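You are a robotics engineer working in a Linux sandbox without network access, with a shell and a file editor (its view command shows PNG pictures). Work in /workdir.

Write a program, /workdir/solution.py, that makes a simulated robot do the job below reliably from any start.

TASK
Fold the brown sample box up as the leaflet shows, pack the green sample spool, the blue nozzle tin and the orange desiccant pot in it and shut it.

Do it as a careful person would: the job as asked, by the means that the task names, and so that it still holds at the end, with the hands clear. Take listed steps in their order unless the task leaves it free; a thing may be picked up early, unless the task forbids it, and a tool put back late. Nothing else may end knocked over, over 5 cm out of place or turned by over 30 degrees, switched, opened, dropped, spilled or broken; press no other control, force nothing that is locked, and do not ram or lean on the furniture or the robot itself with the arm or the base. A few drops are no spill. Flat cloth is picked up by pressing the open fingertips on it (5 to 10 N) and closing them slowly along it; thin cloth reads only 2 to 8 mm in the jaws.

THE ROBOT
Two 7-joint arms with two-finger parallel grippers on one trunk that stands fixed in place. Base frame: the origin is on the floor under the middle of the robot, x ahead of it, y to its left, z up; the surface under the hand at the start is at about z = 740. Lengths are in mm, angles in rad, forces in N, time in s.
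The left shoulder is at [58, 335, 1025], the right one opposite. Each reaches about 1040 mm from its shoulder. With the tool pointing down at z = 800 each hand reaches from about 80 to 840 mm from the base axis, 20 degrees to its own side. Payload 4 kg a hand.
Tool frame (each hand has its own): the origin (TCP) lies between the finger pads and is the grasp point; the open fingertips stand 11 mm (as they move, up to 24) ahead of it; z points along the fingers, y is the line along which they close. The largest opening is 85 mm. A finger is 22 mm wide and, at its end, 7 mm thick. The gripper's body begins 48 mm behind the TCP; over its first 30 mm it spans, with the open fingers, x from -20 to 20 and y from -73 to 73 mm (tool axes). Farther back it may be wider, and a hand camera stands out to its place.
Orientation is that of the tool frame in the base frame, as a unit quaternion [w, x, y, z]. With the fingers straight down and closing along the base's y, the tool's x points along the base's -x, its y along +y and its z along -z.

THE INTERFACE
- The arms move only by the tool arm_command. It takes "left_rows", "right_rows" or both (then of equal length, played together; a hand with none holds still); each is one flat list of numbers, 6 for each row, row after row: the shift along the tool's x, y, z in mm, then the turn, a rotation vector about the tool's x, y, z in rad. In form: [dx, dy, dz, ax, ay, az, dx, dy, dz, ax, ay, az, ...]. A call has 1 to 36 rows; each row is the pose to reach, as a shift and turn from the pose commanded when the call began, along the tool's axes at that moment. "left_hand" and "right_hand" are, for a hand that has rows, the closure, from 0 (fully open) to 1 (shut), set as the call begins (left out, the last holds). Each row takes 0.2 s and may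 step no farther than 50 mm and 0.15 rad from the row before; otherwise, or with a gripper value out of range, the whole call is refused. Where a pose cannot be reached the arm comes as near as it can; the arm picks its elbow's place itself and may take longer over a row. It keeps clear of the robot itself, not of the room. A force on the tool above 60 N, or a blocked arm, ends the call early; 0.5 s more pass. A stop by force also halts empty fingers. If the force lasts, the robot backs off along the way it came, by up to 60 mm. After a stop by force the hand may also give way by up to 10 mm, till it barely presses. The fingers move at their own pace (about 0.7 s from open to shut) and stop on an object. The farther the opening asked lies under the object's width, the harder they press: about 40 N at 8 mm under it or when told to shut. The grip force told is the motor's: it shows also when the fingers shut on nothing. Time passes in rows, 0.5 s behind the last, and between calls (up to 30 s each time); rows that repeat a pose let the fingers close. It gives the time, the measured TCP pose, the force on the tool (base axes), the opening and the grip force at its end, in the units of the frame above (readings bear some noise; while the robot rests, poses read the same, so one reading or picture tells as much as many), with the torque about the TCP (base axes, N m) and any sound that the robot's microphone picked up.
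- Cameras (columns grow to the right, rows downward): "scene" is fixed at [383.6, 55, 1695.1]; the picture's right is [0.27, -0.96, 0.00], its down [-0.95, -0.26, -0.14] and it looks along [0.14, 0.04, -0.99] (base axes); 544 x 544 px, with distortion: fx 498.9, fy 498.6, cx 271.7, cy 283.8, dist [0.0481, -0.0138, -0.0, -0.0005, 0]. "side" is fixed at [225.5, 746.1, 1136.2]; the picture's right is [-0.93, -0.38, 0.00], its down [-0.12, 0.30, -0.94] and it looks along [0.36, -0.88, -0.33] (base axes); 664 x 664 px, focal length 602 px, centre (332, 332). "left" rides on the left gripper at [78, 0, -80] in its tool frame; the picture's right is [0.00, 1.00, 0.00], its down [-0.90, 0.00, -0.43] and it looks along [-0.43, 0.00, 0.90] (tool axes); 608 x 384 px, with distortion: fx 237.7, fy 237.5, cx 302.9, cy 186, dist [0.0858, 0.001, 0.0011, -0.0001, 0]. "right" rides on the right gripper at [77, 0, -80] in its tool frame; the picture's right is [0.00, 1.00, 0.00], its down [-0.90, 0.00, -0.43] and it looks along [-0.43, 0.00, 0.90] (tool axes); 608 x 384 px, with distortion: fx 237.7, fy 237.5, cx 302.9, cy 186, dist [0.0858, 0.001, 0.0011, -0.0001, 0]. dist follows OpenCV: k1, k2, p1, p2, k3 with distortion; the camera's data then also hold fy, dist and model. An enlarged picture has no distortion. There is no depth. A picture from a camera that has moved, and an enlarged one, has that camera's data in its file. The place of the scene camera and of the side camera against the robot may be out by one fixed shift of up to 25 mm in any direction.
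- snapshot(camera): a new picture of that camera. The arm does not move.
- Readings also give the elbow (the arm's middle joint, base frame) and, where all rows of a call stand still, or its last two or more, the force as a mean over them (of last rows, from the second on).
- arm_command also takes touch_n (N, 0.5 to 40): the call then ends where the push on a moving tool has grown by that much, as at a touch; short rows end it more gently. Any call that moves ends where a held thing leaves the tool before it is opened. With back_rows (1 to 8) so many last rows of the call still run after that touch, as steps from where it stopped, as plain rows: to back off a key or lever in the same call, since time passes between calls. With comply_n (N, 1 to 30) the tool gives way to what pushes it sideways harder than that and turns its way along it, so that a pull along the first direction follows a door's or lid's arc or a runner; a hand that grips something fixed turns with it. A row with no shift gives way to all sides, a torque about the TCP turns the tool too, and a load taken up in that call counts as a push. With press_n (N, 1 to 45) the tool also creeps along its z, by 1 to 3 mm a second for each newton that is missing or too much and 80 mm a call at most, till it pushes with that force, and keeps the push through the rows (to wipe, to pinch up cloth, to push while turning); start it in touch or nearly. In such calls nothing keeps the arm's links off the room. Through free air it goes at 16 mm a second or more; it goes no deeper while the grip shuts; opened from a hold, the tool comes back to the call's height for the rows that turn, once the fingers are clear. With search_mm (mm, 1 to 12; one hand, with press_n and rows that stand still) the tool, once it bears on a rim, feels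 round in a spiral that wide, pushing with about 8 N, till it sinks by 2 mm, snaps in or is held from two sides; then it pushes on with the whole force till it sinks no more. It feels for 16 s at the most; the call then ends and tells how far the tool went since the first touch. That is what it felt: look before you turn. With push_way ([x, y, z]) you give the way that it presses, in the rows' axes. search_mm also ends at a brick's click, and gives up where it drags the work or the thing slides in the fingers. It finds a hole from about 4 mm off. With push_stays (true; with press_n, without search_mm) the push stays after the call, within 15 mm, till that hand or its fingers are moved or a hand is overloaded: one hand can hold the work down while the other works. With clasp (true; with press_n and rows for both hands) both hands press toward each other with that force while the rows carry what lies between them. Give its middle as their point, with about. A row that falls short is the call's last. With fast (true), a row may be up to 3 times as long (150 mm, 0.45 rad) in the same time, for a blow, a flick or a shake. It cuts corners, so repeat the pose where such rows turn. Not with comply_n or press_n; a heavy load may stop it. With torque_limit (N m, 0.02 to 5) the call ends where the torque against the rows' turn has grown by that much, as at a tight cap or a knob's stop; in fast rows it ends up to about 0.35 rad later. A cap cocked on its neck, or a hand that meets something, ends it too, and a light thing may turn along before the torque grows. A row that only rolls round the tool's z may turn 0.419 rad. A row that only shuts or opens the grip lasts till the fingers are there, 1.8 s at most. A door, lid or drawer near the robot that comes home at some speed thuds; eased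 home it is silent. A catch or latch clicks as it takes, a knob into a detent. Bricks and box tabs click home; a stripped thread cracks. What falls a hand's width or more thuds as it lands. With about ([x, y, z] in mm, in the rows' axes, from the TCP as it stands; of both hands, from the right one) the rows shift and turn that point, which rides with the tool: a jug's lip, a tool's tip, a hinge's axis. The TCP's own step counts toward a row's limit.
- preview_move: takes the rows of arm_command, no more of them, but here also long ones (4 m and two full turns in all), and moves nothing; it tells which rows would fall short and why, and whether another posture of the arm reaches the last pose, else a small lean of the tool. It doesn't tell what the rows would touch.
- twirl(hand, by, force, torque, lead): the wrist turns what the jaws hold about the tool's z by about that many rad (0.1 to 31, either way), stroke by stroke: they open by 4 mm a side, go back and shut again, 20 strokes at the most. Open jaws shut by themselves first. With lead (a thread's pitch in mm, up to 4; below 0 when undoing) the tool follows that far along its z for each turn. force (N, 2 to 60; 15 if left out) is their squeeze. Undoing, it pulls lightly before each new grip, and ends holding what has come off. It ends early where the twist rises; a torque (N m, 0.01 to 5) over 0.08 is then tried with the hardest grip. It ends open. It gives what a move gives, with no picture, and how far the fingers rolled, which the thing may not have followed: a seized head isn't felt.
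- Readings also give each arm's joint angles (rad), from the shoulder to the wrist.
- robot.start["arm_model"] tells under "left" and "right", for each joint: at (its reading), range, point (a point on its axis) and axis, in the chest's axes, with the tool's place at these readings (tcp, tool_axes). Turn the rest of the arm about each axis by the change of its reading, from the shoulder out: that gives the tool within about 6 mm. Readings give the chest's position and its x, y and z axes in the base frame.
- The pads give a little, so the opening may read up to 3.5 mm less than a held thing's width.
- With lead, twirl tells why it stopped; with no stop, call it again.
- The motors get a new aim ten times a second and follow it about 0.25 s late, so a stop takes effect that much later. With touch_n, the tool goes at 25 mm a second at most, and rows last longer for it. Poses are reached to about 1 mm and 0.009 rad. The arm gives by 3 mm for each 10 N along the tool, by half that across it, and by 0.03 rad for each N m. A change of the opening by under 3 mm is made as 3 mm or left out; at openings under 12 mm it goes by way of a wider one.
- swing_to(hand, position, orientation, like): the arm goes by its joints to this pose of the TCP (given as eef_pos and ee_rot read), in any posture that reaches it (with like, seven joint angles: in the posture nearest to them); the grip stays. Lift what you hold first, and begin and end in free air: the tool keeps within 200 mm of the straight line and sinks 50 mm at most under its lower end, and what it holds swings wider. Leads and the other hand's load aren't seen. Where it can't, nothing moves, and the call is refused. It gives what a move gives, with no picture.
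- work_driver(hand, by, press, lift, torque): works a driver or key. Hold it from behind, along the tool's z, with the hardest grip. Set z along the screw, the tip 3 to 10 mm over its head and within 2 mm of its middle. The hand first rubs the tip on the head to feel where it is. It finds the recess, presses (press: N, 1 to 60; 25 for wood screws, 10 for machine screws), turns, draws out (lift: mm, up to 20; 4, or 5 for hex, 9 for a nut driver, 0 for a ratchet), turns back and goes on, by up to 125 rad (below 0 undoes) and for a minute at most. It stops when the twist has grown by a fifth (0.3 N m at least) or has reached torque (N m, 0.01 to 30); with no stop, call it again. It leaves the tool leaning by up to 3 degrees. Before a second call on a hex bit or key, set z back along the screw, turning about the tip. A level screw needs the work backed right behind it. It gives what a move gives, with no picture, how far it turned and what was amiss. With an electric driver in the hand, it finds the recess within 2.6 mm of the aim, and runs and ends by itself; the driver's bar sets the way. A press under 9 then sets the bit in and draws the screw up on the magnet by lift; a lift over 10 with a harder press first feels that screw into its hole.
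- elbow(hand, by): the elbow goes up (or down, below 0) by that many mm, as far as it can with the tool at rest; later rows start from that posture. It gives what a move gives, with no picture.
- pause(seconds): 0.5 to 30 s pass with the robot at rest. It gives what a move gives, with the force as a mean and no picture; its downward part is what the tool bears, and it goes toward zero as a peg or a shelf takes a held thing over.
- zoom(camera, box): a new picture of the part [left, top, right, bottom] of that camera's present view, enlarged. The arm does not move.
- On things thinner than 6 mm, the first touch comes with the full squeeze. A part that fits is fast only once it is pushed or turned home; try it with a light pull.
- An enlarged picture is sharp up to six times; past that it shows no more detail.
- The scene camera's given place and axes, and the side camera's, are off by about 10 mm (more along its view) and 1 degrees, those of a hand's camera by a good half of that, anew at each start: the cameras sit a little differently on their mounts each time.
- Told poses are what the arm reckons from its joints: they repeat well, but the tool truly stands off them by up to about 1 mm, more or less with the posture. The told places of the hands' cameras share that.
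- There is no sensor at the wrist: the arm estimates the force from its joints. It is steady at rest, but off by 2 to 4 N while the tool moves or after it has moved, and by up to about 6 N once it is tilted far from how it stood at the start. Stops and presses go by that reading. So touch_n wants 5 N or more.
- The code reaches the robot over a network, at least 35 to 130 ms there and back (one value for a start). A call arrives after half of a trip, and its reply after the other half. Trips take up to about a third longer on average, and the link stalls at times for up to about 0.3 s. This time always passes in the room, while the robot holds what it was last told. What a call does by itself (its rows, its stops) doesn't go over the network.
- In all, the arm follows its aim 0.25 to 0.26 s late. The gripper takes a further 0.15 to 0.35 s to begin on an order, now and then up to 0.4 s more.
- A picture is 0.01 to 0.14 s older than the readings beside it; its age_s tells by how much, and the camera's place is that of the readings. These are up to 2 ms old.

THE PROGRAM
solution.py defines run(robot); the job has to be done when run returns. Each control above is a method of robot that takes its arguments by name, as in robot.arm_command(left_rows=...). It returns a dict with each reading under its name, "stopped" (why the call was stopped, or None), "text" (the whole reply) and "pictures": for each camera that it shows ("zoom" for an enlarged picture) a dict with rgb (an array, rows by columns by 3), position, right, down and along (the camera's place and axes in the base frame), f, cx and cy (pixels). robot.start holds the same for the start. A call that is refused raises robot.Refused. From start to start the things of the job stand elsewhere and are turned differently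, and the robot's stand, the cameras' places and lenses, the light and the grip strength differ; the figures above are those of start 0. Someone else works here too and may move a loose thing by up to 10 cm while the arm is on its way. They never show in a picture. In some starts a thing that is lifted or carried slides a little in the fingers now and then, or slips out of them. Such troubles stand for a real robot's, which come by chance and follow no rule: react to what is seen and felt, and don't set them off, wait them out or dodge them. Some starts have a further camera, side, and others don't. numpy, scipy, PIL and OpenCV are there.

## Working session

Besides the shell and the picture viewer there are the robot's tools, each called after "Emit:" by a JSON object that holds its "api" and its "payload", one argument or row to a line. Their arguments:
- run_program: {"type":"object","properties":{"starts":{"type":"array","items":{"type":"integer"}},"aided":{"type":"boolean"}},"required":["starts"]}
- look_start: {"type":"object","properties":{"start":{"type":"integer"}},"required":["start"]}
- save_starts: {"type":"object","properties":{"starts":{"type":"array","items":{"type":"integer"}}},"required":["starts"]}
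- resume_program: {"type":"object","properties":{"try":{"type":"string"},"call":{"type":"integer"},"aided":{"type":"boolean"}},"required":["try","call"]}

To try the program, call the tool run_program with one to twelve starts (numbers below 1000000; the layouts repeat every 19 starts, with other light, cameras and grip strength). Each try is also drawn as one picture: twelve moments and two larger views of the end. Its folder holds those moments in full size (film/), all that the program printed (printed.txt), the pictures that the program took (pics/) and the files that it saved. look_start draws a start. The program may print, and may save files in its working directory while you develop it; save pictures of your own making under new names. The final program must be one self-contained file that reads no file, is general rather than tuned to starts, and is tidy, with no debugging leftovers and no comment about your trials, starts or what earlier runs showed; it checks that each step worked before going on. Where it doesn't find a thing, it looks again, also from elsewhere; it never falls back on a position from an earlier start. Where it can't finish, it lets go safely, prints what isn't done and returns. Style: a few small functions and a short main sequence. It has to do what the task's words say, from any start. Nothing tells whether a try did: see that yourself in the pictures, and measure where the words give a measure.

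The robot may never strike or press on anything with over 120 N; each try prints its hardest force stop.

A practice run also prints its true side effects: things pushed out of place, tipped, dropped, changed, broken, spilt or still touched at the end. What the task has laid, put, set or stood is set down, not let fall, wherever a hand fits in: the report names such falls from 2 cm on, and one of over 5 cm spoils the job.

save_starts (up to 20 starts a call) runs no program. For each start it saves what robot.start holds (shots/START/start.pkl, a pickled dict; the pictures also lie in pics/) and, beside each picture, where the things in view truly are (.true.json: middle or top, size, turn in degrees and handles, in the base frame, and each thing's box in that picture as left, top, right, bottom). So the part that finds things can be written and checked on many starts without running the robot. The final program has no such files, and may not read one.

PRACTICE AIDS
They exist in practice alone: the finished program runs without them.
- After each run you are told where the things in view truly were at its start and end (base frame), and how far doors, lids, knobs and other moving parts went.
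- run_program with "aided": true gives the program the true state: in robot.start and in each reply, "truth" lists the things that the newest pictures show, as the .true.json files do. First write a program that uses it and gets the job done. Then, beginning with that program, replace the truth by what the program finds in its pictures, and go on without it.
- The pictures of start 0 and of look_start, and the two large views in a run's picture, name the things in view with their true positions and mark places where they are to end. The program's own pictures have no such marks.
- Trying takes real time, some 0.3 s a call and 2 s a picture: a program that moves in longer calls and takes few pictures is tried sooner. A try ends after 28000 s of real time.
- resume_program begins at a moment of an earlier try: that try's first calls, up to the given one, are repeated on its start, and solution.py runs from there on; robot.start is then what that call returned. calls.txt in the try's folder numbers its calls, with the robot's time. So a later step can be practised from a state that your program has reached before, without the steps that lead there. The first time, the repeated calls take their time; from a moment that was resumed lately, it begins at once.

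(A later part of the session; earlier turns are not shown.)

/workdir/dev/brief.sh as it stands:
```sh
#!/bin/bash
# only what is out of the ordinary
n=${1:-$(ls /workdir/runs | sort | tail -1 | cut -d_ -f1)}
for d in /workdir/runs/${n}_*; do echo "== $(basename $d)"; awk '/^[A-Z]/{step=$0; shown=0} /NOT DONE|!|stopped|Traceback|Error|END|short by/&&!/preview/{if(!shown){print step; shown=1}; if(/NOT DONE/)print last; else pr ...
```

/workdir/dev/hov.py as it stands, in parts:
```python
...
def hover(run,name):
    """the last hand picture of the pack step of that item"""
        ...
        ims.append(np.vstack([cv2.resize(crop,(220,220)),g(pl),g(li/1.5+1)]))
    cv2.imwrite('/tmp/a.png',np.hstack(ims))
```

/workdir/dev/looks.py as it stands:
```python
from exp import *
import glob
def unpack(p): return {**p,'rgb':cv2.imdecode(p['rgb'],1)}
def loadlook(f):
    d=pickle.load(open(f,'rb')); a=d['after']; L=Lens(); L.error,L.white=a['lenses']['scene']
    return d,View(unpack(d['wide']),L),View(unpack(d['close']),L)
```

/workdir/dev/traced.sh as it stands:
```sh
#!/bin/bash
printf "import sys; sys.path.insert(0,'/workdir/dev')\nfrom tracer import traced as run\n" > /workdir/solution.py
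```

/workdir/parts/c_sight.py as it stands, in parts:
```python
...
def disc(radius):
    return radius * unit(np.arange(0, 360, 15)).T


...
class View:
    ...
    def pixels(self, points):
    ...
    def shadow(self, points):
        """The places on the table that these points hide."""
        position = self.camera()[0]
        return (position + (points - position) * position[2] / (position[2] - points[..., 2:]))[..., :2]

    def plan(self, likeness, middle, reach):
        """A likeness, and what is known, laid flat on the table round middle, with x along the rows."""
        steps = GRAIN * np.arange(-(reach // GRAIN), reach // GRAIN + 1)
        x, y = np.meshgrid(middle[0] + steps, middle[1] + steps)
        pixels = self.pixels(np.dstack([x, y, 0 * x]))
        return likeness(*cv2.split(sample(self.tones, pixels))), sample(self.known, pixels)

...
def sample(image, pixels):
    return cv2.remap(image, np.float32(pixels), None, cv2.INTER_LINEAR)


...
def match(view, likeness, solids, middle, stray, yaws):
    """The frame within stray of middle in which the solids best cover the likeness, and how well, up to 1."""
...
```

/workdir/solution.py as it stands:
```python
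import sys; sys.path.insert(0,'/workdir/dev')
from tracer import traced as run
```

```bash
cd /workdir && dev/brief.sh
```

```text
== 088_start10
Lock  right 21 (35, 90, 10) room 36
   t335 #151 stopped in row 3 (right hand): the held thing left the tool; the comma
Shut  left 35 (0, 0, (0, 10)) room 20
   END {'LLW': (91, 24), 'RLW': (102, 85), 'flap': (84, 20), 'top': (93, 42), 'iw': (86, 22)}
  ! The box is packed and shut.
== 088_start11
Lock  right 21 (35, 90, 10) room 36
   t357 #163 stopped in row 2 (right hand): the held thing left the tool; the comma
Shut  left 35 (0, 0, (0, 10)) room 20
   END {'top': (91, 42), 'iw': (88, 22), 'LLW': (90, 24), 'RLW': (102, 83), 'flap': (84, 20)}
  ! The box is packed and shut.
== 088_start12
Lock  right 20 (35, 90, 10) room 36
   t318 #145 stopped in row 3 (right hand): the held thing left the tool; the comma
Pack green sample spool left 3 56
  ! Pack: the green sample spool has been moved
  look t368 #179 box [521.8  82.1 -95.2] err [-0.  -1.2 -0.2] 
Pack green sample spool left 3 56
  ! Pack: the green sample spool has been moved
  look t376 #187 box [521.7  82.6 -95.3] err [-0.4 -1.3 -0.3] 
Pack green sample spool left 3 56
  ! Pack: the green sample spool has been moved
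  look t384 #195 box [522.3  83.2 -95.5] err [-1.2 -0.8 -0.5] 
Pack green sample spool left 3 56
  ! Pack: the green sample spool has been moved
  look t391 #203 box [521.9  80.8 -94.8] err [ 1.3 -1.   0.2] 
Pack green sample spool left 3 56
  ! Pack: the green sample spool has been moved
  look t398 #211 box [521.8  82.5 -95.3] err [-0.4 -1.2 -0.3] 
Pack green sample spool left 3 56
  ! Pack: the green sample spool has been moved
  look t406 #219 box [521.7  82.6 -95.3] err [-0.5 -1.4 -0.3] 
Pack green sample spool left 3 56
  ! Pack: the green sample spool has been moved
  look t415 #227 box [521.9  82.3 -95.2] err [-0.2 -1.2 -0.2] 
Pack green sample spool left 3 56
  ! Pack: the green sample spool has been moved
  look t423 #235 box [522.2  83.2 -95.5] err [-1.1 -0.9 -0.5] 
Pack green sample spool left 3 56
  ! Pack: the green sample spool has been moved
  look t430 #243 box [521.6  82.3 -95.2] err [-0.2 -1.4 -0.2] 
  ! Not done: the green sample spool is not packed
== 088_start13
Pack blue nozzle tin left 3 39
  ! Pack: the box has been moved
  look t399 #198 box [501.1  79.3  91.1] err [-1.7 -0.   0.1] fw=89 iw=98
Pack blue nozzle tin left 3 39
  ! Pack: the box has been moved
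  look t420 #211 box [501.1  79.3  91.1] err [-1.7 -0.1  0.1] 
Pack blue nozzle tin left 3 39
  ! Pack: the box has been moved
  look t443 #224 box [501.1  79.2  91.1] err [-1.8 -0.1  0.1] 
Pack blue nozzle tin left 3 39
  ! Pack: the box has been moved
  look t464 #237 box [501.1  79.3  91.1] err [-1.7 -0.   0.1] 
Pack blue nozzle tin left 3 39
  ! Pack: the box has been moved
  look t484 #250 box [501.1  79.4  91.1] err [-1.6 -0.1  0.1] 
Pack blue nozzle tin left 3 39
  ! Pack: the box has been moved
  look t504 #263 box [501.1  79.3  91.2] err [-1.7 -0.   0.2] 
Pack blue nozzle tin left 4 39
  ! Pack: the box has been moved
  look t526 #276 box [501.1  78.9  91.1] err [-2.1 -0.1  0.1] 
Pack blue nozzle tin left 4 39
  ! Pack: the box has been moved
  look t547 #289 box [501.1  79.3  91.1] err [-1.7 -0.   0.1] 
Pack blue nozzle tin left 4 39
  ! Pack: the box has been moved
  look t568 #302 box [501.1  79.4  91.1] err [-1.6 -0.   0.1] 
Pack blue nozzle tin left 4 39
  ! Pack: the box has been moved
  look t590 #315 box [501.1  79.2  91.2] err [-1.8 -0.   0.2] 
  ! Not done: the blue nozzle tin is not packed
== 088_start8
Pack green sample spool left 3 56
  ! Pack: the green sample spool has been moved
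  look t416 #195 box [553.   16.1  -1.6] err [-1.1  1.1  0.4] 
Pack green sample spool left 3 56
  ! Pack: the green sample spool has been moved
  look t427 #203 box [552.9  16.1  -1.6] err [-1.1  1.1  0.4] 
Pack green sample spool left 3 56
  ! Pack: the green sample spool has been moved
  look t435 #211 box [553.   16.1  -1.6] err [-1.1  1.1  0.4] 
Pack green sample spool left 3 56
  ! Pack: the green sample spool has been moved
  look t446 #219 box [553.   16.1  -1.6] err [-1.1  1.1  0.4] 
Pack green sample spool left 3 56
  ! Pack: the green sample spool has been moved
  look t456 #227 box [553.   16.1  -1.6] err [-1.1  1.1  0.4] 
Pack green sample spool left 3 56
  ! Pack: the green sample spool has been moved
  look t467 #235 box [553.   16.1  -1.6] err [-1.1  1.1  0.4] 
Pack green sample spool left 3 56
  ! Pack: the green sample spool has been moved
  look t475 #243 box [553.   16.1  -1.6] err [-1.1  1.1  0.4] 
Pack green sample spool left 3 56
  ! Pack: the green sample spool has been moved
  look t484 #251 box [553.   16.1  -1.6] err [-1.1  1.1  0.4] 
Pack green sample spool left 3 56
  ! Pack: the green sample spool has been moved
  look t495 #259 box [553.   16.1  -1.6] err [-1.1  1.1  0.4] 
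  ! Not done: the green sample spool is not packed
== 088_start9
Lock  right 20 (35, 90, 10) room 36
   t353 #183 stopped in row 3 (right hand): the held thing left the tool; the comma
Pack green sample spool left 2 56
  ! Pack: the green sample spool has been moved
  look t402 #220 box [487.7 126.4 -19.9] err [ 0.9 -0.3  0.1] 
Pack green sample spool left 2 56
  ! Pack: the green sample spool has been moved
  look t408 #228 box [487.7 126.4 -19.9] err [ 0.9 -0.4  0.1] 
Pack green sample spool left 2 56
  ! Pack: the green sample spool has been moved
  look t416 #236 box [487.7 126.4 -19.9] err [ 0.8 -0.4  0.1] 
Pack green sample spool left 2 56
  ! Pack: the green sample spool has been moved
  look t422 #244 box [487.7 126.4 -19.9] err [ 0.8 -0.3  0.1] 
Shut  left 35 (0, 0, (0, 10)) room 20
   END {'LLW': (101, 86), 'iw': (88, 22), 'flap': (84, 20), 'top': (91, 43), 'RLW': (89, 86)}
  ! The box is packed and shut.
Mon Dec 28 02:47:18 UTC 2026
```

```bash
cd /workdir/dev && grep -h -A1 "^Pack green" ../runs/08[58]*/log.txt | grep hover | sort | uniq -c; cat > /tmp/t.py <<'E'
import sys; sys.path.insert(0,'/workdir/dev')
from hov import *
n='green sample spool'; it=ITEMS[n]; ims=[]
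for run,i in [('088_start8',0),('088_start9',0),('088_start9',-1),('088_start12',0)]:
    v,c=hover(run,n)[i]
    f,s=match(v,it.near,[it.shape],c,14,[0]); print(run,round(s,2),f.origin[:2]-c[:2],np.median(sample(v.tones,v.pixels(c+[0,0,24]+np.c_[disc(18),np.zeros(24)])[None])[0],0).round(2).tolist())
    mid=np.r_[v.shadow(c+[0,0,24]),0]
    g=lambda a:cv2.resize(np.uint8(np.clip(a,0,1)*255)[...,None].repeat(3,2),(200,200),interpolation=0)
    ims.append(np.vstack([cv2.resize(v.picture['rgb'][...,::-1],(400,253)),np.hstack([g(v.plan(it.near,mid,85)[0]),g(v.plan(lambda a,b,c:c/3+1,mid,85)[0])])]))
fs=sorted(glob.glob('/workdir/runs/088_start13/pics/*scene.png'))
b=np.hstack([cv2.resize(cv2.imread(f),(400,400)) for f in fs[-4:]])
cv2.imwrite('/tmp/a.png',np.vstack([np.hstack(ims),b]))
E
python3 /tmp/t.py
```

```text
      1    hover (0.55, array([2., 0.])) [ 2.4 -0. ]
      1    hover (0.63, array([2., 0.])) [1.1 0.1]
      1    hover (0.7, array([0., 2.])) [0.7 3.1]
      1    hover (0.72, array([0., 2.])) [-1.8  3. ]
      1    hover (0.75, array([2., 2.])) [1.3 1.1]
      1    hover (0.77, array([0., 0.])) [-0.2 -0.6]
      1    hover (0.79, array([2., 0.])) [ 1.7 -1.2]
      1    hover (0.8, array([ 2., -2.])) [ 2.4 -0.9]
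      1    hover (0.8, array([ 4., -2.])) [ 3.9 -3.8]
     22    hover None None
088_start8 0.36 [10. 10.] [0.05000000074505806, 0.0, -1.690000057220459]
088_start9 0.5 [4. 0.] [0.0, -0.009999999776482582, -1.6699999570846558]
088_start9 0.56 [4. 0.] [-0.0, -0.009999999776482582, -1.590000033378601]
088_start12 0.45 [-6.  2.] [-0.009999999776482582, -0.009999999776482582, -1.649999976158142]
```

View /tmp/a.png

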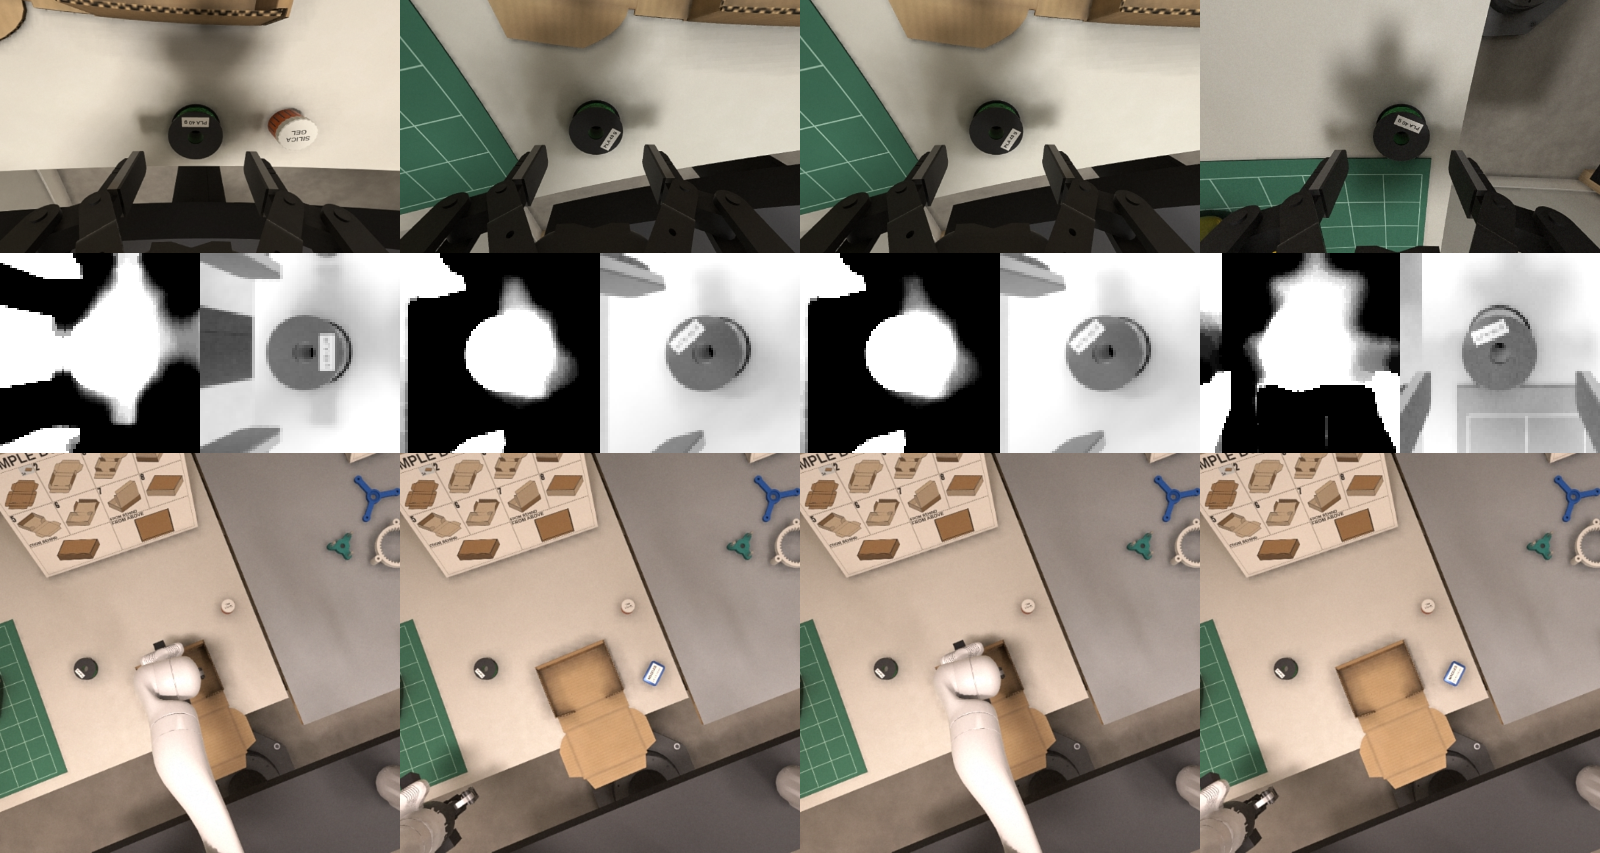

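```bash
cd /workdir && ls && wc -l parts/*.py && cat dev/build.sh dev/traced.sh && cat parts/c_sight.py
```

```text
backup
dev
parts
pics
runs
shots
solution.py
start0
  101 parts/a_geom.py
  216 parts/b_arms.py
  266 parts/c_sight.py
  131 parts/c_zscene.py
  367 parts/d_steps.py
  212 parts/e_main.py
 1293 total
#!/bin/bash
# concatenates the parts into the self-contained program
cd /workdir; python3 - <<'P'
import glob
open('solution.py','w').write('\n\n'.join(open(f).read() for f in sorted(glob.glob('parts/*.py'))))
P
python3 -c "import solution" && wc solution.py
#!/bin/bash
printf "import sys; sys.path.insert(0,'/workdir/dev')\nfrom tracer import traced as run\n" > /workdir/solution.py
# ---------------------------------------------------------------- the shapes

# Each panel's parent, the way it points from its crease, and its outline, flat, from that crease on.
# The middle panels are given by their right half, the paired ones by the right one.
MIDDLE = {'floor': (None, 90, [(91.5, -69), (91.5, 69)]),
          'front wall': ('floor', -90, [(92.5, -69), (92.5, -110.1)]),
          'wall top': ('front wall', -90, [(88.3, -110.1), (88, -116.9)]),
          'inner wall': ('wall top', -90, [(88, -116.9), (85.5, -155)]),
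          'back wall': ('floor', 90, [(91.3, 69), (91.3, 110.2)]),
          'lid': ('back wall', 90, [(87, 110.2), (87, 238)]),
          'flap': ('lid', 90, [(81.5, 238), (70.5, 270.3)])}
PAIRED = {'side': ('floor', 0, [(91.5, -65.7), (132.3, -65.7), (132.3, 65.7), (91.5, 65.7)]),
          'front ear': ('side', -90, [(94.4, -65.7), (94.4, -117.5), (120, -117.5), (130.3, -97.5), (130.3, -65.7)]),
          'back ear': ('side', 90, [(94.4, 65.7), (94.4, 113.5), (121, 113.5), (130.3, 94), (130.3, 65.7)]),
          'wing': ('lid', 0, [(87, 116.2), (93, 117.5), (100, 123), (113, 141), (119, 153), (119, 219), (87, 231)]),
          'tab': ('inner wall', -90, [(33, -155), (35, -157.6), (65, -157.6), (67, -155)])}
SIDES = {'left': -1, 'right': 1}
PANELS = {name: (parent, way, np.vstack([half, np.flipud(half) * [-1, 1]])) for name, (parent, way, half) in MIDDLE.items()}
PANELS.update({f'{hand} {name}': (parent if parent in MIDDLE else f'{hand} {parent}', 90 + side * (way - 90),
                                  np.multiply(outline, [side, 1]))
               for name, (parent, way, outline) in PAIRED.items() for hand, side in SIDES.items()})


def prism(outline, low, high):
    return np.array([np.column_stack([outline, [z] * len(outline)]) for z in (low, high)])


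def folded(bends):
    """The corners of each panel's two faces in the box frame, when the creases are bent by these angles."""
    moves, panels = {None: (np.eye(3), 0)}, {}
    for name, (parent, way, outline) in PANELS.items():
        (axes, shift), root = moves[parent], np.append(outline[0], 1.5)
        turn = cv2.Rodrigues(np.append(unit(way - 90), 0) * np.radians(bends.get(name, 0)))[0]
        axes, shift = moves[name] = axes @ turn, shift + axes @ (root - turn @ root)
        panels[name] = prism(outline, 0, 3) @ axes.T + shift
    return panels


def disc(radius):
    return radius * unit(np.arange(0, 360, 15)).T


def oblong(length, width):
    return np.array([(1, 1), (-1, 1), (-1, -1), (1, -1)]) * [length / 2, width / 2]


# ---------------------------------------------------------------- pictures

GRAIN = 2.          # the size of a pixel in a plan of the table


class Lens:
    """What is learnt about a camera: how far its told place is off, turn and shift, and how it shows the table."""

    def __init__(self):
        self.error, self.white = np.zeros(6), None


class View:
    """A picture, as its warmth, greenness and light against the table's, and a mask of what is known in it."""

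    def __init__(self, picture, lens):
        red, green, blue = cv2.split(np.log(cv2.GaussianBlur(np.float32(picture['rgb']), (0, 0), 0.7) + 6))
        tones = np.dstack([red - blue, green - (red + blue) / 2, green])
        if lens.white is None:
            bright = tones[green > np.percentile(green, 55)]
            lens.white = np.median(bright[bright[:, 0] < np.percentile(bright[:, 0], 60)], axis=0)
        self.picture, self.error, self.tones, self.known = picture, lens.error, tones - lens.white, 0 * green

    def camera(self):
        axes = np.array([self.picture[k] for k in ('right', 'down', 'along')])
        return (self.picture['position'] - [0, 0, TABLE] + self.error[3:] @ axes,
                cv2.Rodrigues(np.radians(self.error[:3]))[0] @ axes)

    def pixels(self, points):
        position, axes = self.camera()
        x, y, depth = np.moveaxis((points - position) @ axes.T, -1, 0)
        x, y = x / np.maximum(depth, 1), y / np.maximum(depth, 1)
        k1, k2, p1, p2, k3 = self.picture.get('dist', [0] * 5)
        r = np.minimum(x * x + y * y, 3)
        gain = 1 + r * (k1 + r * (k2 + r * k3))
        x, y = x * gain + 2 * p1 * x * y + p2 * (r + 2 * x * x), y * gain + 2 * p2 * x * y + p1 * (r + 2 * y * y)
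        return np.stack([self.picture['cx'] + self.picture['f'] * x,
                         self.picture['cy'] + self.picture.get('fy', self.picture['f']) * y], -1)

    def shadow(self, points):
        """The places on the table that these points hide."""
        position = self.camera()[0]
        return (position + (points - position) * position[2] / (position[2] - points[..., 2:]))[..., :2]

    def plan(self, likeness, middle, reach):
        """A likeness, and what is known, laid flat on the table round middle, with x along the rows."""
        steps = GRAIN * np.arange(-(reach // GRAIN), reach // GRAIN + 1)
        x, y = np.meshgrid(middle[0] + steps, middle[1] + steps)
        pixels = self.pixels(np.dstack([x, y, 0 * x]))
        return likeness(*cv2.split(sample(self.tones, pixels))), sample(self.known, pixels)

    def cover(self, frame, solids):
        """A mask of what these solids hide."""
        mask = 0 * self.known
        for corners in solids:
            paint(mask, self.pixels(frame.world(corners)), 1)
        return mask


def sample(image, pixels):
    return cv2.remap(image, np.float32(pixels), None, cv2.INTER_LINEAR)


def paint(canvas, corners, value):
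    hull = cv2.convexHull(np.int32(np.round(corners.reshape(-1, 2) * 16)))
    cv2.fillConvexPoly(canvas, hull, value, shift=4)


def morph(plan, operation, mm):
    size = int(mm / GRAIN) | 1
    return cv2.morphologyEx(plan, operation, cv2.getStructuringElement(cv2.MORPH_ELLIPSE, (size, size)))


def ramp(values, none, full):
    return np.clip((values - none) / (full - none), 0, 1)


def brown(warm, green, light):
    return ramp(warm, 0.14, 0.32) * ramp(warm, 1., 0.8) * ramp(light, -2.2, -1.8)


def blue(warm, green, light):
    return morph(ramp(warm, -0.16, -0.34) * ramp(green, 0.2, 0.1), cv2.MORPH_CLOSE, 38)


def black(warm, green, light):
    grey = ramp(warm, 0.26, 0.12) * ramp(green, 0.26, 0.14)
    return morph(ramp(morph(light * grey, cv2.MORPH_BLACKHAT, 74), 0.25, 0.55), cv2.MORPH_CLOSE, 18)


def white(warm, green, light):
    """Small bright faces with something written on them."""
    face = morph(light, cv2.MORPH_CLOSE, 8)
    bright = ramp(morph(face, cv2.MORPH_TOPHAT, 46), 0.03, 0.11) * ramp(light, -0.9, -0.6) * ramp(abs(warm), 0.22, 0.14)
    return bright * morph(ramp(face - light, 0.03, 0.08), cv2.MORPH_DILATE, 30)


def lettered(warm, green, light):
    strokes = ramp(morph(light, cv2.MORPH_BLACKHAT, 4), 0.04, 0.08) * ramp(morph(warm, cv2.MORPH_DILATE, 10), 0.3, 0.2)
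    return morph(morph(morph(strokes, cv2.MORPH_CLOSE, 8), cv2.MORPH_OPEN, 6), cv2.MORPH_DILATE, 26)


def bare(warm, green, light):
    return np.float32((morph(light, cv2.MORPH_GRADIENT, 4) < 0.15) & (abs(warm) < 0.14) & (green < 0.1) & (light > -0.55))


def stencil(view, frame, solids, reach):
    """Weights that compare the plan of these solids with a rim round them."""
    half = int(reach // GRAIN)
    inside = np.zeros((2 * half + 1, 2 * half + 1), np.float32)
    for corners in solids:
        paint(inside, (view.shadow(frame.world(corners)) - frame.origin[:2]) / GRAIN + half, 1)
    rim = morph(inside, cv2.MORPH_DILATE, 18) - inside
    return inside / max(inside.sum(), 1) - rim / max(rim.sum(), 1)


def match(view, likeness, solids, middle, stray, yaws):
    """The frame within stray of middle in which the solids best cover the likeness, and how well, up to 1."""
    reach = max(np.linalg.norm(view.shadow(middle + c) - middle[:2], axis=-1).max() for c in solids) + 30
    plan, known = view.plan(likeness, middle, reach + stray)
    found = []
    for yaw in yaws:
        scores = cv2.matchTemplate(plan * (1 - known), stencil(view, Frame(*middle[:2], yaw), solids, reach), cv2.TM_CCORR)
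        _, score, _, place = cv2.minMaxLoc(scores)
        found.append((Frame(*middle[:2] + GRAIN * np.subtract(place, len(scores) // 2), yaw), score))
    return max(found, key=lambda entry: entry[1])


def outline_hits(view, frame, panels, reach):
    """Points on the box's outline, the outward normal at each in the picture, and where along it the card ends."""
    points, aheads = [], []
    for corners in panels:
        for a, b in zip(corners.swapaxes(0, 1), np.roll(corners, -1, 1).swapaxes(0, 1)):
            length = np.linalg.norm(b[0] - a[0])
            for t in np.arange(3, length - 2, 5):
                points.append(a + (b - a) * t / length)
                aheads.append(points[-1][0] + (b - a)[0] / length)
    points = np.array(points)
    faces = view.pixels(frame.world(points))
    normals = unit(bearing(view.pixels(frame.world(aheads)) - faces[:, 0]) + 90).T
    across = lambda image, middles, steps: sample(image, middles[:, None] + normals[:, None] * np.c_[steps])
    beside = across(view.cover(frame, panels), faces.mean(1), [-5, -3, 3, 5]) @ [0.5, 0.5, -0.5, -0.5]
    normals *= np.sign(beside)[:, None]
    outer = np.arange(len(points)), np.einsum('nfk,nk->nf', faces, normals).argmax(1)
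    steps = np.arange(-reach - 1, reach + 1.1, 0.25)
    warm = np.clip(across(view.tones, faces[outer], steps)[..., 0], -0.1, 0.7)
    drop = warm[:, :-8] - warm[:, 8:]
    peak = np.maximum(drop - 0.7 * drop.max(1, keepdims=True), 0)
    ends = peak @ steps[4:-4] / (peak.sum(1) + 1e-9)
    within, beyond = across(view.tones, faces[outer] + normals * ends[:, None], [-3, 3]).transpose(1, 2, 0)
    good = (abs(beside) > 0.9) & (drop.max(1) > 0.12) & (brown(*within) > 0.5) & beyond.any(0)
    return points[outer][good], normals[good], (np.sum(faces[outer] * normals, 1) + ends)[good]


CAMERA_ERROR = np.array([1, 1, 1, 12, 12, 12])      # how far a camera is usually off


def fit_box(views, frame, bends, errors=()):
    """The frame that lays the box's outline on the views, and how many points agree; errors are fitted with it."""
    def misses(guess):
        for error, values in zip(errors, guess[3:].reshape(-1, 6)):
            error[:] = values
        return np.concatenate([np.sum(view.pixels(Frame(*guess[:3]).world(points)) * normals, 1) - ends
                               for view, (points, normals, ends) in zip(views, hits)])

    def costs(guess):
        miss = misses(guess)
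        return np.r_[miss / np.hypot(1, 4 * miss / reach) ** 0.75, (guess[:3] - start) / 50,
                     3 * (guess[3:].reshape(-1, 6) / CAMERA_ERROR).ravel()]

    start = np.r_[frame.origin[:2], frame.yaw]
    guess = np.concatenate([start, *errors])
    for reach in (12, 8, 5, 3, 2) if errors else (8, 4, 2):
        hits = [outline_hits(view, Frame(*guess[:3]), folded(bends).values(), reach) for view in views]
        guess = least_squares(costs, guess).x
    return Frame(*guess[:3]), np.sum(abs(misses(guess)) < 1)


# Each item's length, width and height, its place in the box, its likeness from afar and in a hand's shade, and its shape.
Item = namedtuple('Item', 'size place far near shape')
ITEMS = {'blue nozzle tin': Item((59, 39, 20), (10, 10), blue, blue, prism(oblong(58, 38), 10, 20)),
         'green sample spool': Item((56, 56, 24), (-46, 10), black, black, prism(disc(28), 0, 24)),
         'orange desiccant pot': Item((35, 35, 28), (56, 10), white, lettered, prism(disc(17), 28, 28))}


def bulk(item):
    return [prism(oblong(*item.size[:2]) * 1.1, 0, item.size[2])]


def find_item(view, item, likeness, middle, stray):
    """The item's frame within stray of middle, or None; it is then known in the view."""
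    yaws = range(0, 180, 3) if item.size[0] != item.size[1] else [0]
    frame, _ = match(view, likeness, [item.shape], middle, stray, yaws[::4])
    frame, score = match(view, likeness, [item.shape], frame.origin, 16, yaws)
    frame.score = score
    if score > 0.55:
        view.known = np.maximum(view.known, view.cover(frame, bulk(item)))
        return frame


def clear_top(view, box, items):
    """The corners of the oblong of table round the flat blank on which nothing but the items stands."""
    view.known = np.max([view.cover(box, folded({}).values())]
                        + [view.cover(frame, bulk(ITEMS[name])) for name, frame in items.items()], 0)
    plan, known = view.plan(bare, box.origin, 500)
    clear = morph(np.maximum(plan, morph(known, cv2.MORPH_DILATE, 18)), cv2.MORPH_CLOSE, 4)
    clear, middle = cv2.morphologyEx(clear, cv2.MORPH_OPEN, np.ones((31, 31))), len(clear) // 2
    run = lambda shares: middle + np.array([-np.argmax(np.r_[shares[middle::-1], 0] < 0.8),
                                            np.argmax(np.r_[shares[middle:], 0] < 0.8)])
    rows = run(clear[:, middle - 10:middle + 50].mean(1))
    columns = run(clear[slice(*rows)].mean(0))
    rows = run(clear[:, slice(*columns)].mean(1))
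    return box.origin[:2] + GRAIN * (np.c_[columns, rows] - middle)


def fit_bends(view, frame, bends, aims):
    """The bends, on the way from those given to the aims, with which the box best covers the card."""
    card = 2 * brown(*cv2.split(view.tones)) - 1
    stage = lambda t: {**bends, **{name: bends.get(name, 0) * (1 - t) + aim * t for name, aim in aims.items()}}
    return stage(max(np.linspace(0, 1, 13), key=lambda t: np.vdot(card, view.cover(frame, folded(stage(t)).values())) + 100 * t))
```

```bash
cd /workdir && cat parts/c_zscene.py && cat parts/e_main.py
```

```text
# ---------------------------------------------------------------- the scene

class Scene:
    """Where the box and the items are, how the box is folded, and where the table is clear."""

    def __init__(self, arms):
        self.arms, self.lenses = arms, {camera: Lens() for camera in ('scene', *HANDS)}
        self.box, self.bends, self.items, self.top = Frame(520, 0, 0), {}, {}, None

    def view(self, camera):
        return View(self.arms.robot.snapshot(camera=camera)['pictures'][camera], self.lenses[camera])

    def close_up(self, wide):
        """The box, enlarged out of the scene camera's view."""
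        pixels = wide.pixels(self.box.world(np.vstack([self.corners(), self.corners() * [1, 1, 0]])))
        half = min(np.ptp(pixels, axis=0).max() / 2 + 22, len(wide.known) / 2 - 1)
        middle = np.clip((pixels.min(0) + pixels.max(0)) / 2, half, len(wide.known) - half)
        reply = self.arms.robot.zoom(camera='scene', box=np.r_[middle - half, middle + half].astype(int).tolist())
        return View(reply['pictures']['zoom'], self.lenses['scene'])

    def hand_views(self, hand, target):
        """Pictures of a place from two spots and from opposite sides, which tell the hand camera's errors."""
        toward = target[:2] - SHOULDER[hand][:2]
        spot = SHOULDER[hand][:2] + toward * min(1, 580 / np.linalg.norm(toward))
        now, views = self.arms.aim[hand][3], []
        poses = sorted((unwound(hand, np.r_[spot, 260, self.box.yaw + heading, 0, 0]) for heading in (0, 180)),
                       key=lambda pose: abs(pose[3] - now))
        for pose in [poses[0] - [170, 0, 0, 0, 0, 0]] + poses:
            self.arms.move({hand: [pose] * 3}, {hand: 85})
            views.append(self.view(hand))
        self.arms.park(hand)
        return views

    def corners(self):
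        return np.concatenate(list(folded(self.bends).values()), 1).reshape(-1, 3)

    def locate(self, view, stray, turn, bends=None):
        """The box's frame as this view shows it, near where it was, or None."""
        bends = {**self.bends, **(bends or {})}
        frame, score = match(view, brown, folded(bends).values(), self.box.origin, stray,
                             self.box.yaw + np.arange(-turn, turn + 1, 4))
        return fit_box([view], frame, bends)[0] if score > 0.3 else None

    def survey(self):
        """Finds the flat blank, and on it the errors of all cameras; then the items and the clear part of the table."""
        for _ in range(3):
            wide = self.view('scene')
            rough = self.box = self.locate(wide, 300, 180) or self.box
            close = self.close_up(wide)
            views = [view for hand in HANDS for view in self.hand_views(hand, rough.world([0, 90, 0]))]
            self.box = self.locate(views[1], 300, 180) or rough
            self.lenses['scene'].error[3:] += wide.camera()[1] @ (self.box.origin - rough.origin)
            self.box, _ = fit_box([close] + views, self.box, {}, [lens.error for lens in self.lenses.values()])
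            if all(fit_box([view], self.box, {})[0].near(self.box, 5) for view in (close, views[2], views[5])):
                items = self.find_items(wide, self.box.world([0, 55, 0])[:2] + [[-400], [400]])
                self.top = clear_top(wide, self.box, items)
                return self.look()
            self.lenses = {camera: Lens() for camera in self.lenses}
        raise Trouble('the flat box is not to be found')

    def find_items(self, view, area=None):
        """The items that stand in the oblong between these corners, or on the clear table and a little to its left."""
        area = self.top + [[-10, -10], [0, 120]] if area is None else area
        middle, size = Frame(*area.mean(0), 0), np.ptp(area, axis=0)
        hands = [ball + prism(disc(radius + 5), -radius, radius) for hand, pose in self.arms.aim.items()
                 for ball, radius in zip(arm_balls(hand, pose[None], self.arms.opening(hand))[0], HAND[:, 3])]
        view.known = np.max([view.known, view.cover(Frame(0, 0, 0), hands), 1 - view.cover(middle, [prism(oblong(*size), 0, 0)])], 0)
        found = {name: find_item(view, item, item.far, middle.origin, size.max() / 2) for name, item in ITEMS.items()}
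        return {name: frame for name, frame in found.items() if frame}

    def search(self, name):
        """Looks with the hands' cameras for an item that the scene camera doesn't show."""
        for hand in HANDS:
            for view in self.hand_views(hand, self.top.mean(0)):
                view.known[215:] = 1        # the hand's own fingers
                found = self.find_items(view)
                if name in found:
                    self.items[name] = found[name]
                    return
        raise Trouble(f'the {name} is not to be found')

    def look(self, aims={}):
        """Finds the box and the items afresh, and how far the creases named in aims have come toward them."""
        wide = self.view('scene')
        box = self.locate(wide, 130, 24, aims) or self.locate(wide, 350, 180, aims)
        if not box:
            raise Trouble('the box is out of sight')
        self.box = box
        close = self.close_up(wide)
        self.box, _ = fit_box([close], self.box, {**self.bends, **aims})
        if aims:
            self.bends = fit_bends(close, self.box, self.bends, aims)
            self.box, _ = fit_box([close], self.box, self.bends)
        self.items = self.find_items(wide)

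    def confirm(self):
        """Makes sure, with a hand about to come down, that the box is still in its place."""
        box = self.locate(self.view('scene'), 130, 12)
        if box and not box.near(self.box, 8):
            raise Trouble('the box has been moved')

    def packed(self, name):
        return name in self.items and all(abs(self.box.local(self.items[name].origin)[:2]) < (75, 52))

    def obstacles(self, but=None):
        """Balls that cover the loose items, and a huge one for all that stands behind the clear part of the table."""
        balls = [[*frame.world([x, 0, size[2] / 2]), size[1] / 2 + 2]
                 for name, frame in self.items.items() if name != but and not self.packed(name)
                 for size in [ITEMS[name].size] for x in np.unique(np.array([-0.7, 0.7]) * (size[0] - size[1]))]
        return np.array(balls + [[self.top[1, 0] + 9000, 0, 0, 9000]])

    def allows(self, *plans):
        """Whether the robot agrees to these plans; in a scene without arms, steps are only rehearsed."""
        return not self.arms or self.arms.can_follow(*plans)

    def brink(self, point):
        """Whether a finger that feels along the table toward this point might catch on something."""
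        (front, right), (_, left) = self.top
        return abs(point[0] - front) < 10 or not right + 32 < point[1] < left - 32

    def passable(self, frames):
        """Whether the box can slide through these frames without running into anything."""
        hull = cv2.convexHull(np.float32(self.corners()[:, :2]))
        (_, right), (back, left) = self.top

        def room(frame):
            x, y, _ = frame.world(np.c_[hull[:, 0], 0 * hull[:, 0, 0]]).T
            return np.array([back - x.max(), y.min() - right, left - y.max()] + [
                -cv2.pointPolygonTest(hull, frame.local(ball[:3])[:2], True) - ball[3] for ball in self.obstacles()[:-1]])

        return np.all([room(frame) for frame in frames] >= np.minimum(room(self.box) - 1, 8))
# ---------------------------------------------------------------- moving things

class Solo:
    """A step for one hand.  Making it plans it."""
    bends = {}

    def __init__(self, scene, options, but=None):
        self.scene, self.arms = scene, scene.arms
        plan = next(filter(scene.allows, ranked(options, scene.obstacles(but))[:30]), None)
        if not plan:
            raise Trouble('no hand can get there')
        self.cost, self.hand, self.choice, self.path = plan[:4]

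    def end(self):
        self.arms.park(self.hand)


def grasp(frame, size, heading, lean, height=0.):
    """The pose and opening of jaws that hold an item standing in this frame, at this height."""
    width = size[heading % 180 == 0]
    up = 5 + FINGER * abs(sin(lean)) - drawback(width)
    aside = (up - size[2] / 2) * np.tan(np.radians(lean))
    return frame.pose([*aside * unit(heading), up + height], heading, lean * unit(heading)), width


def walls(box):
    """Small balls that cover the tray's walls."""
    corners = [(44, 69), (91.5, 66), (91.5, -66), (-91.5, -66), (-91.5, 66), (-44, 69)]
    rim = refine(np.pad(corners, [(0, 0), (0, 4)]), 8)[:, :3]
    return np.array([[*box.world(point + [0, 0, z]), 3] for point in rim for z in (10, 25, 40)])


class Pack(Solo):
    """Picks an item up and sets it down at its place in the tray."""

    def __init__(self, scene, name):
        self.name, self.item, (size, place, *_) = name, scene.items[name], ITEMS[name]
        obstacles, options = np.vstack([scene.obstacles(name), walls(scene.box)]), []
        for heading, lean, turn in itertools.product(range(0, 360, 15), (0, -12, 12, -24, 24), (0, 180)):
            if size[0] == size[1] or heading % 90 == 0:
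                goal = scene.box.part(*place, turn + (90 if size[0] != size[1] else -heading))
                (pick, width), (put, _) = grasp(self.item, size, heading, lean), grasp(goal, size, heading, lean, 3)
                put[3] = pick[3] + wrap(put[3] - pick[3])
                room = min(gap(arm_balls('left', np.array([pick, raised(pick, 30)]), width + slack), obstacles[:, :3], obstacles[:, 3])
                           for slack in (0, 22))
                path = [pick, pick + [0, 0, 49, 0, 0, 0], put + [0, 0, 46, 0, 0, 0], put]
                options.append((abs(put[3] - pick[3]) / 90 + max(0, 8 - room) * 2, width, path))
        super().__init__(scene, options, name)

    def begin(self):
        """Hovers over the item and aims by the hand's own camera."""
        self.arms.enter(self.hand, self.path[0], self.choice + 22)
        self.arms.move({self.hand: [self.path[1]] * 2})
        item = find_item(self.scene.view(self.hand), ITEMS[self.name], ITEMS[self.name].near, self.item.origin, 14)
        if not item or not item.near(Frame(*self.item.origin[:2], item.yaw), 14):
            raise Trouble(f'the {self.name} has been moved')
        self.path[:2, :3] += item.origin - self.item.origin

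    def work(self):
        pick, up, over, put = self.path
        self.arms.move({self.hand: [up, pick]})
        self.arms.grip(self.hand, self.choice - 6)
        if abs(self.arms.opening(self.hand) - self.choice + 1) > 4:
            raise Trouble(f'the {self.name} is not in the fingers')
        self.arms.move({self.hand: [up, over]}, step=30, carrying=True)
        self.scene.confirm()
        self.arms.move({self.hand: [put + [0, 0, 8, 0, 0, 0], put]}, step=30, carrying=True)

    def end(self):
        """Lets go; an item that is still up in the fingers goes back to where it stood first."""
        pick, up, _, put = self.path
        aim = self.arms.aim[self.hand]
        if aim[2] > put[2] + 4 and abs(self.arms.opening(self.hand) - self.choice + 1) < 4:
            self.arms.move({self.hand: [raised(aim, up[2]), up, pick]}, step=30)
        self.arms.grip(self.hand, max(self.choice + 12, self.arms.opening(self.hand)))
        super().end()

    def done(self):
        return self.scene.packed(self.name)


class Slide(Solo):
    """Slides the box through these frames: the tray by its front wall, the flat blank under the fingertips."""

    def __init__(self, scene, frames):
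        self.goal, self.tray = frames[-1], scene.bends.get('inner wall', 0) > 70
        if self.tray:
            options = [(0., None, [frame.pose([0, -65.6, 15], heading) for frame in frames]) for heading in (0, 180)]
        else:
            options = holder_options(scene.box, [[scene.box.local(frame.world([0, 35, FLOOR])) for frame in frames]])
        super().__init__(scene, options)

    def begin(self):
        self.arms.enter(self.hand, self.path[0], 30 * self.tray)
        self.arms.move({self.hand: [raised(self.path[0], 60)]})
        self.scene.confirm()

    def work(self):
        self.arms.move({self.hand: [raised(self.path[0], 12), self.path[0]]})
        self.arms.grip(self.hand, 0)
        self.scene.box = self.goal
        path = [pressing(self.hand, pose, [0, 0, 0 if self.tray else -15]) for pose in self.path]
        self.arms.move({self.hand: path + [self.path[-1]]}, step=20, carrying=True)

    def end(self):
        self.arms.grip(self.hand, 30 * self.tray)
        super().end()

    def done(self):
        return self.scene.box.near(self.goal, 30)


def route(box, x, y, yaw):
    """Frames that lead from the box's to this one, turning about the middle of the open box."""
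    start, goal = box.part(0, 100, 0), Frame(x, y, box.yaw + wrap(yaw - box.yaw)).part(0, 100, 0)
    way = np.linspace([*start.origin[:2], start.yaw], [*goal.origin[:2], goal.yaw], 16)
    return [Frame(*values).part(0, -100, 0) for values in way]


def blank_routes(scene):
    """Ways to drag the blank a little, each with what speaks against it."""
    for shift in itertools.product(range(-180, 61, 20), range(-120, 121, 30)):
        x, y = scene.box.origin[:2] + shift
        if x > scene.top[0, 0] + 95:
            yield 10 * any(shift) + np.hypot(*shift) / 12 + np.hypot(x - 480, y) / 15, route(scene.box, x, y, scene.box.yaw)


def tray_routes(scene):
    """Ways to turn the tray so that its lid lies to the left, where both hands reach all of it."""
    for x, y, yaw in itertools.product(scene.top[0, 0] + np.arange(80, 300, 25), range(-140, 61, 25), (-12, 0)):
        yield np.hypot(x - min(490, scene.top[1, 0] - 270), y + 30) / 10, route(scene.box, x, y, yaw)


def make_room(scene, steps, routes):
    """Slides the box, if that helps, to where these steps are easiest."""
    trial, rated = copy.copy(scene), []
    trial.arms = None
    for cost, frames in sorted(routes(scene), key=lambda option: option[0]):
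        if len(rated) < 4 and scene.passable(frames):
            trial.box = frames[-1]
            trial.items = {name: frame for name, frame in scene.items.items() if not scene.packed(name)}
            try:
                cost += Slide(scene, frames).cost / 2 + sum(kind(trial, *details).cost for kind, *details in steps)
                rated.append((cost, frames))
            except Trouble:
                pass
    if not rated:
        raise Trouble('there is no place where the hands can do that')
    frames = min(rated, key=lambda option: option[0])[1]
    if not frames[-1].near(scene.box, 1):
        attempt(scene, Slide(scene, frames))


# ---------------------------------------------------------------- the job

TRAY = [(Side, 'left'), (Side, 'right'), (Ears, 'left'), (Ears, 'right'), (Front,), (Lock,)]
LID = [(Wing, 'left'), (Wing, 'right'), (Flap,), (Back,), (Shut,)]


def attempt(scene, step):
    """Does a step, clears the hands and looks whether it has worked."""
    try:
        step.begin()
        step.work()
    except Trouble as trouble:
        print(f'{type(step).__name__}: {trouble}')
    step.end()
    scene.look(step.bends)
    if step.done():
        scene.bends.update(step.bends)
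        return True


def work_through(scene, steps, routes):
    """Does these steps in their order, with the box where there is room for them."""
    make_room(scene, steps, routes)
    for index, (kind, *details) in enumerate(steps):
        for _ in range(4):
            try:
                step = kind(scene, *details)
            except Trouble:
                make_room(scene, steps[index:], routes)
                continue
            if attempt(scene, step):
                break
        else:
            raise Trouble(f'the step {kind.__name__} {" ".join(details)} keeps failing')


def pack(scene):
    for _ in range(10):
        name = next((name for name in ITEMS if not scene.packed(name)), None)
        if not name:
            return
        if name not in scene.items:
            scene.search(name)
        attempt(scene, Pack(scene, name))
    raise Trouble(f'the {name} is not packed')


def run(robot):
    arms = Arms(robot)
    scene = Scene(arms)
    try:
        arms.park(*HANDS)
        scene.survey()
        work_through(scene, TRAY, blank_routes)
        pack(scene)
        work_through(scene, LID, tray_routes)
        print('The box is packed and shut.')
    except Trouble as trouble:
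        print(f'Not done: {trouble}')
```

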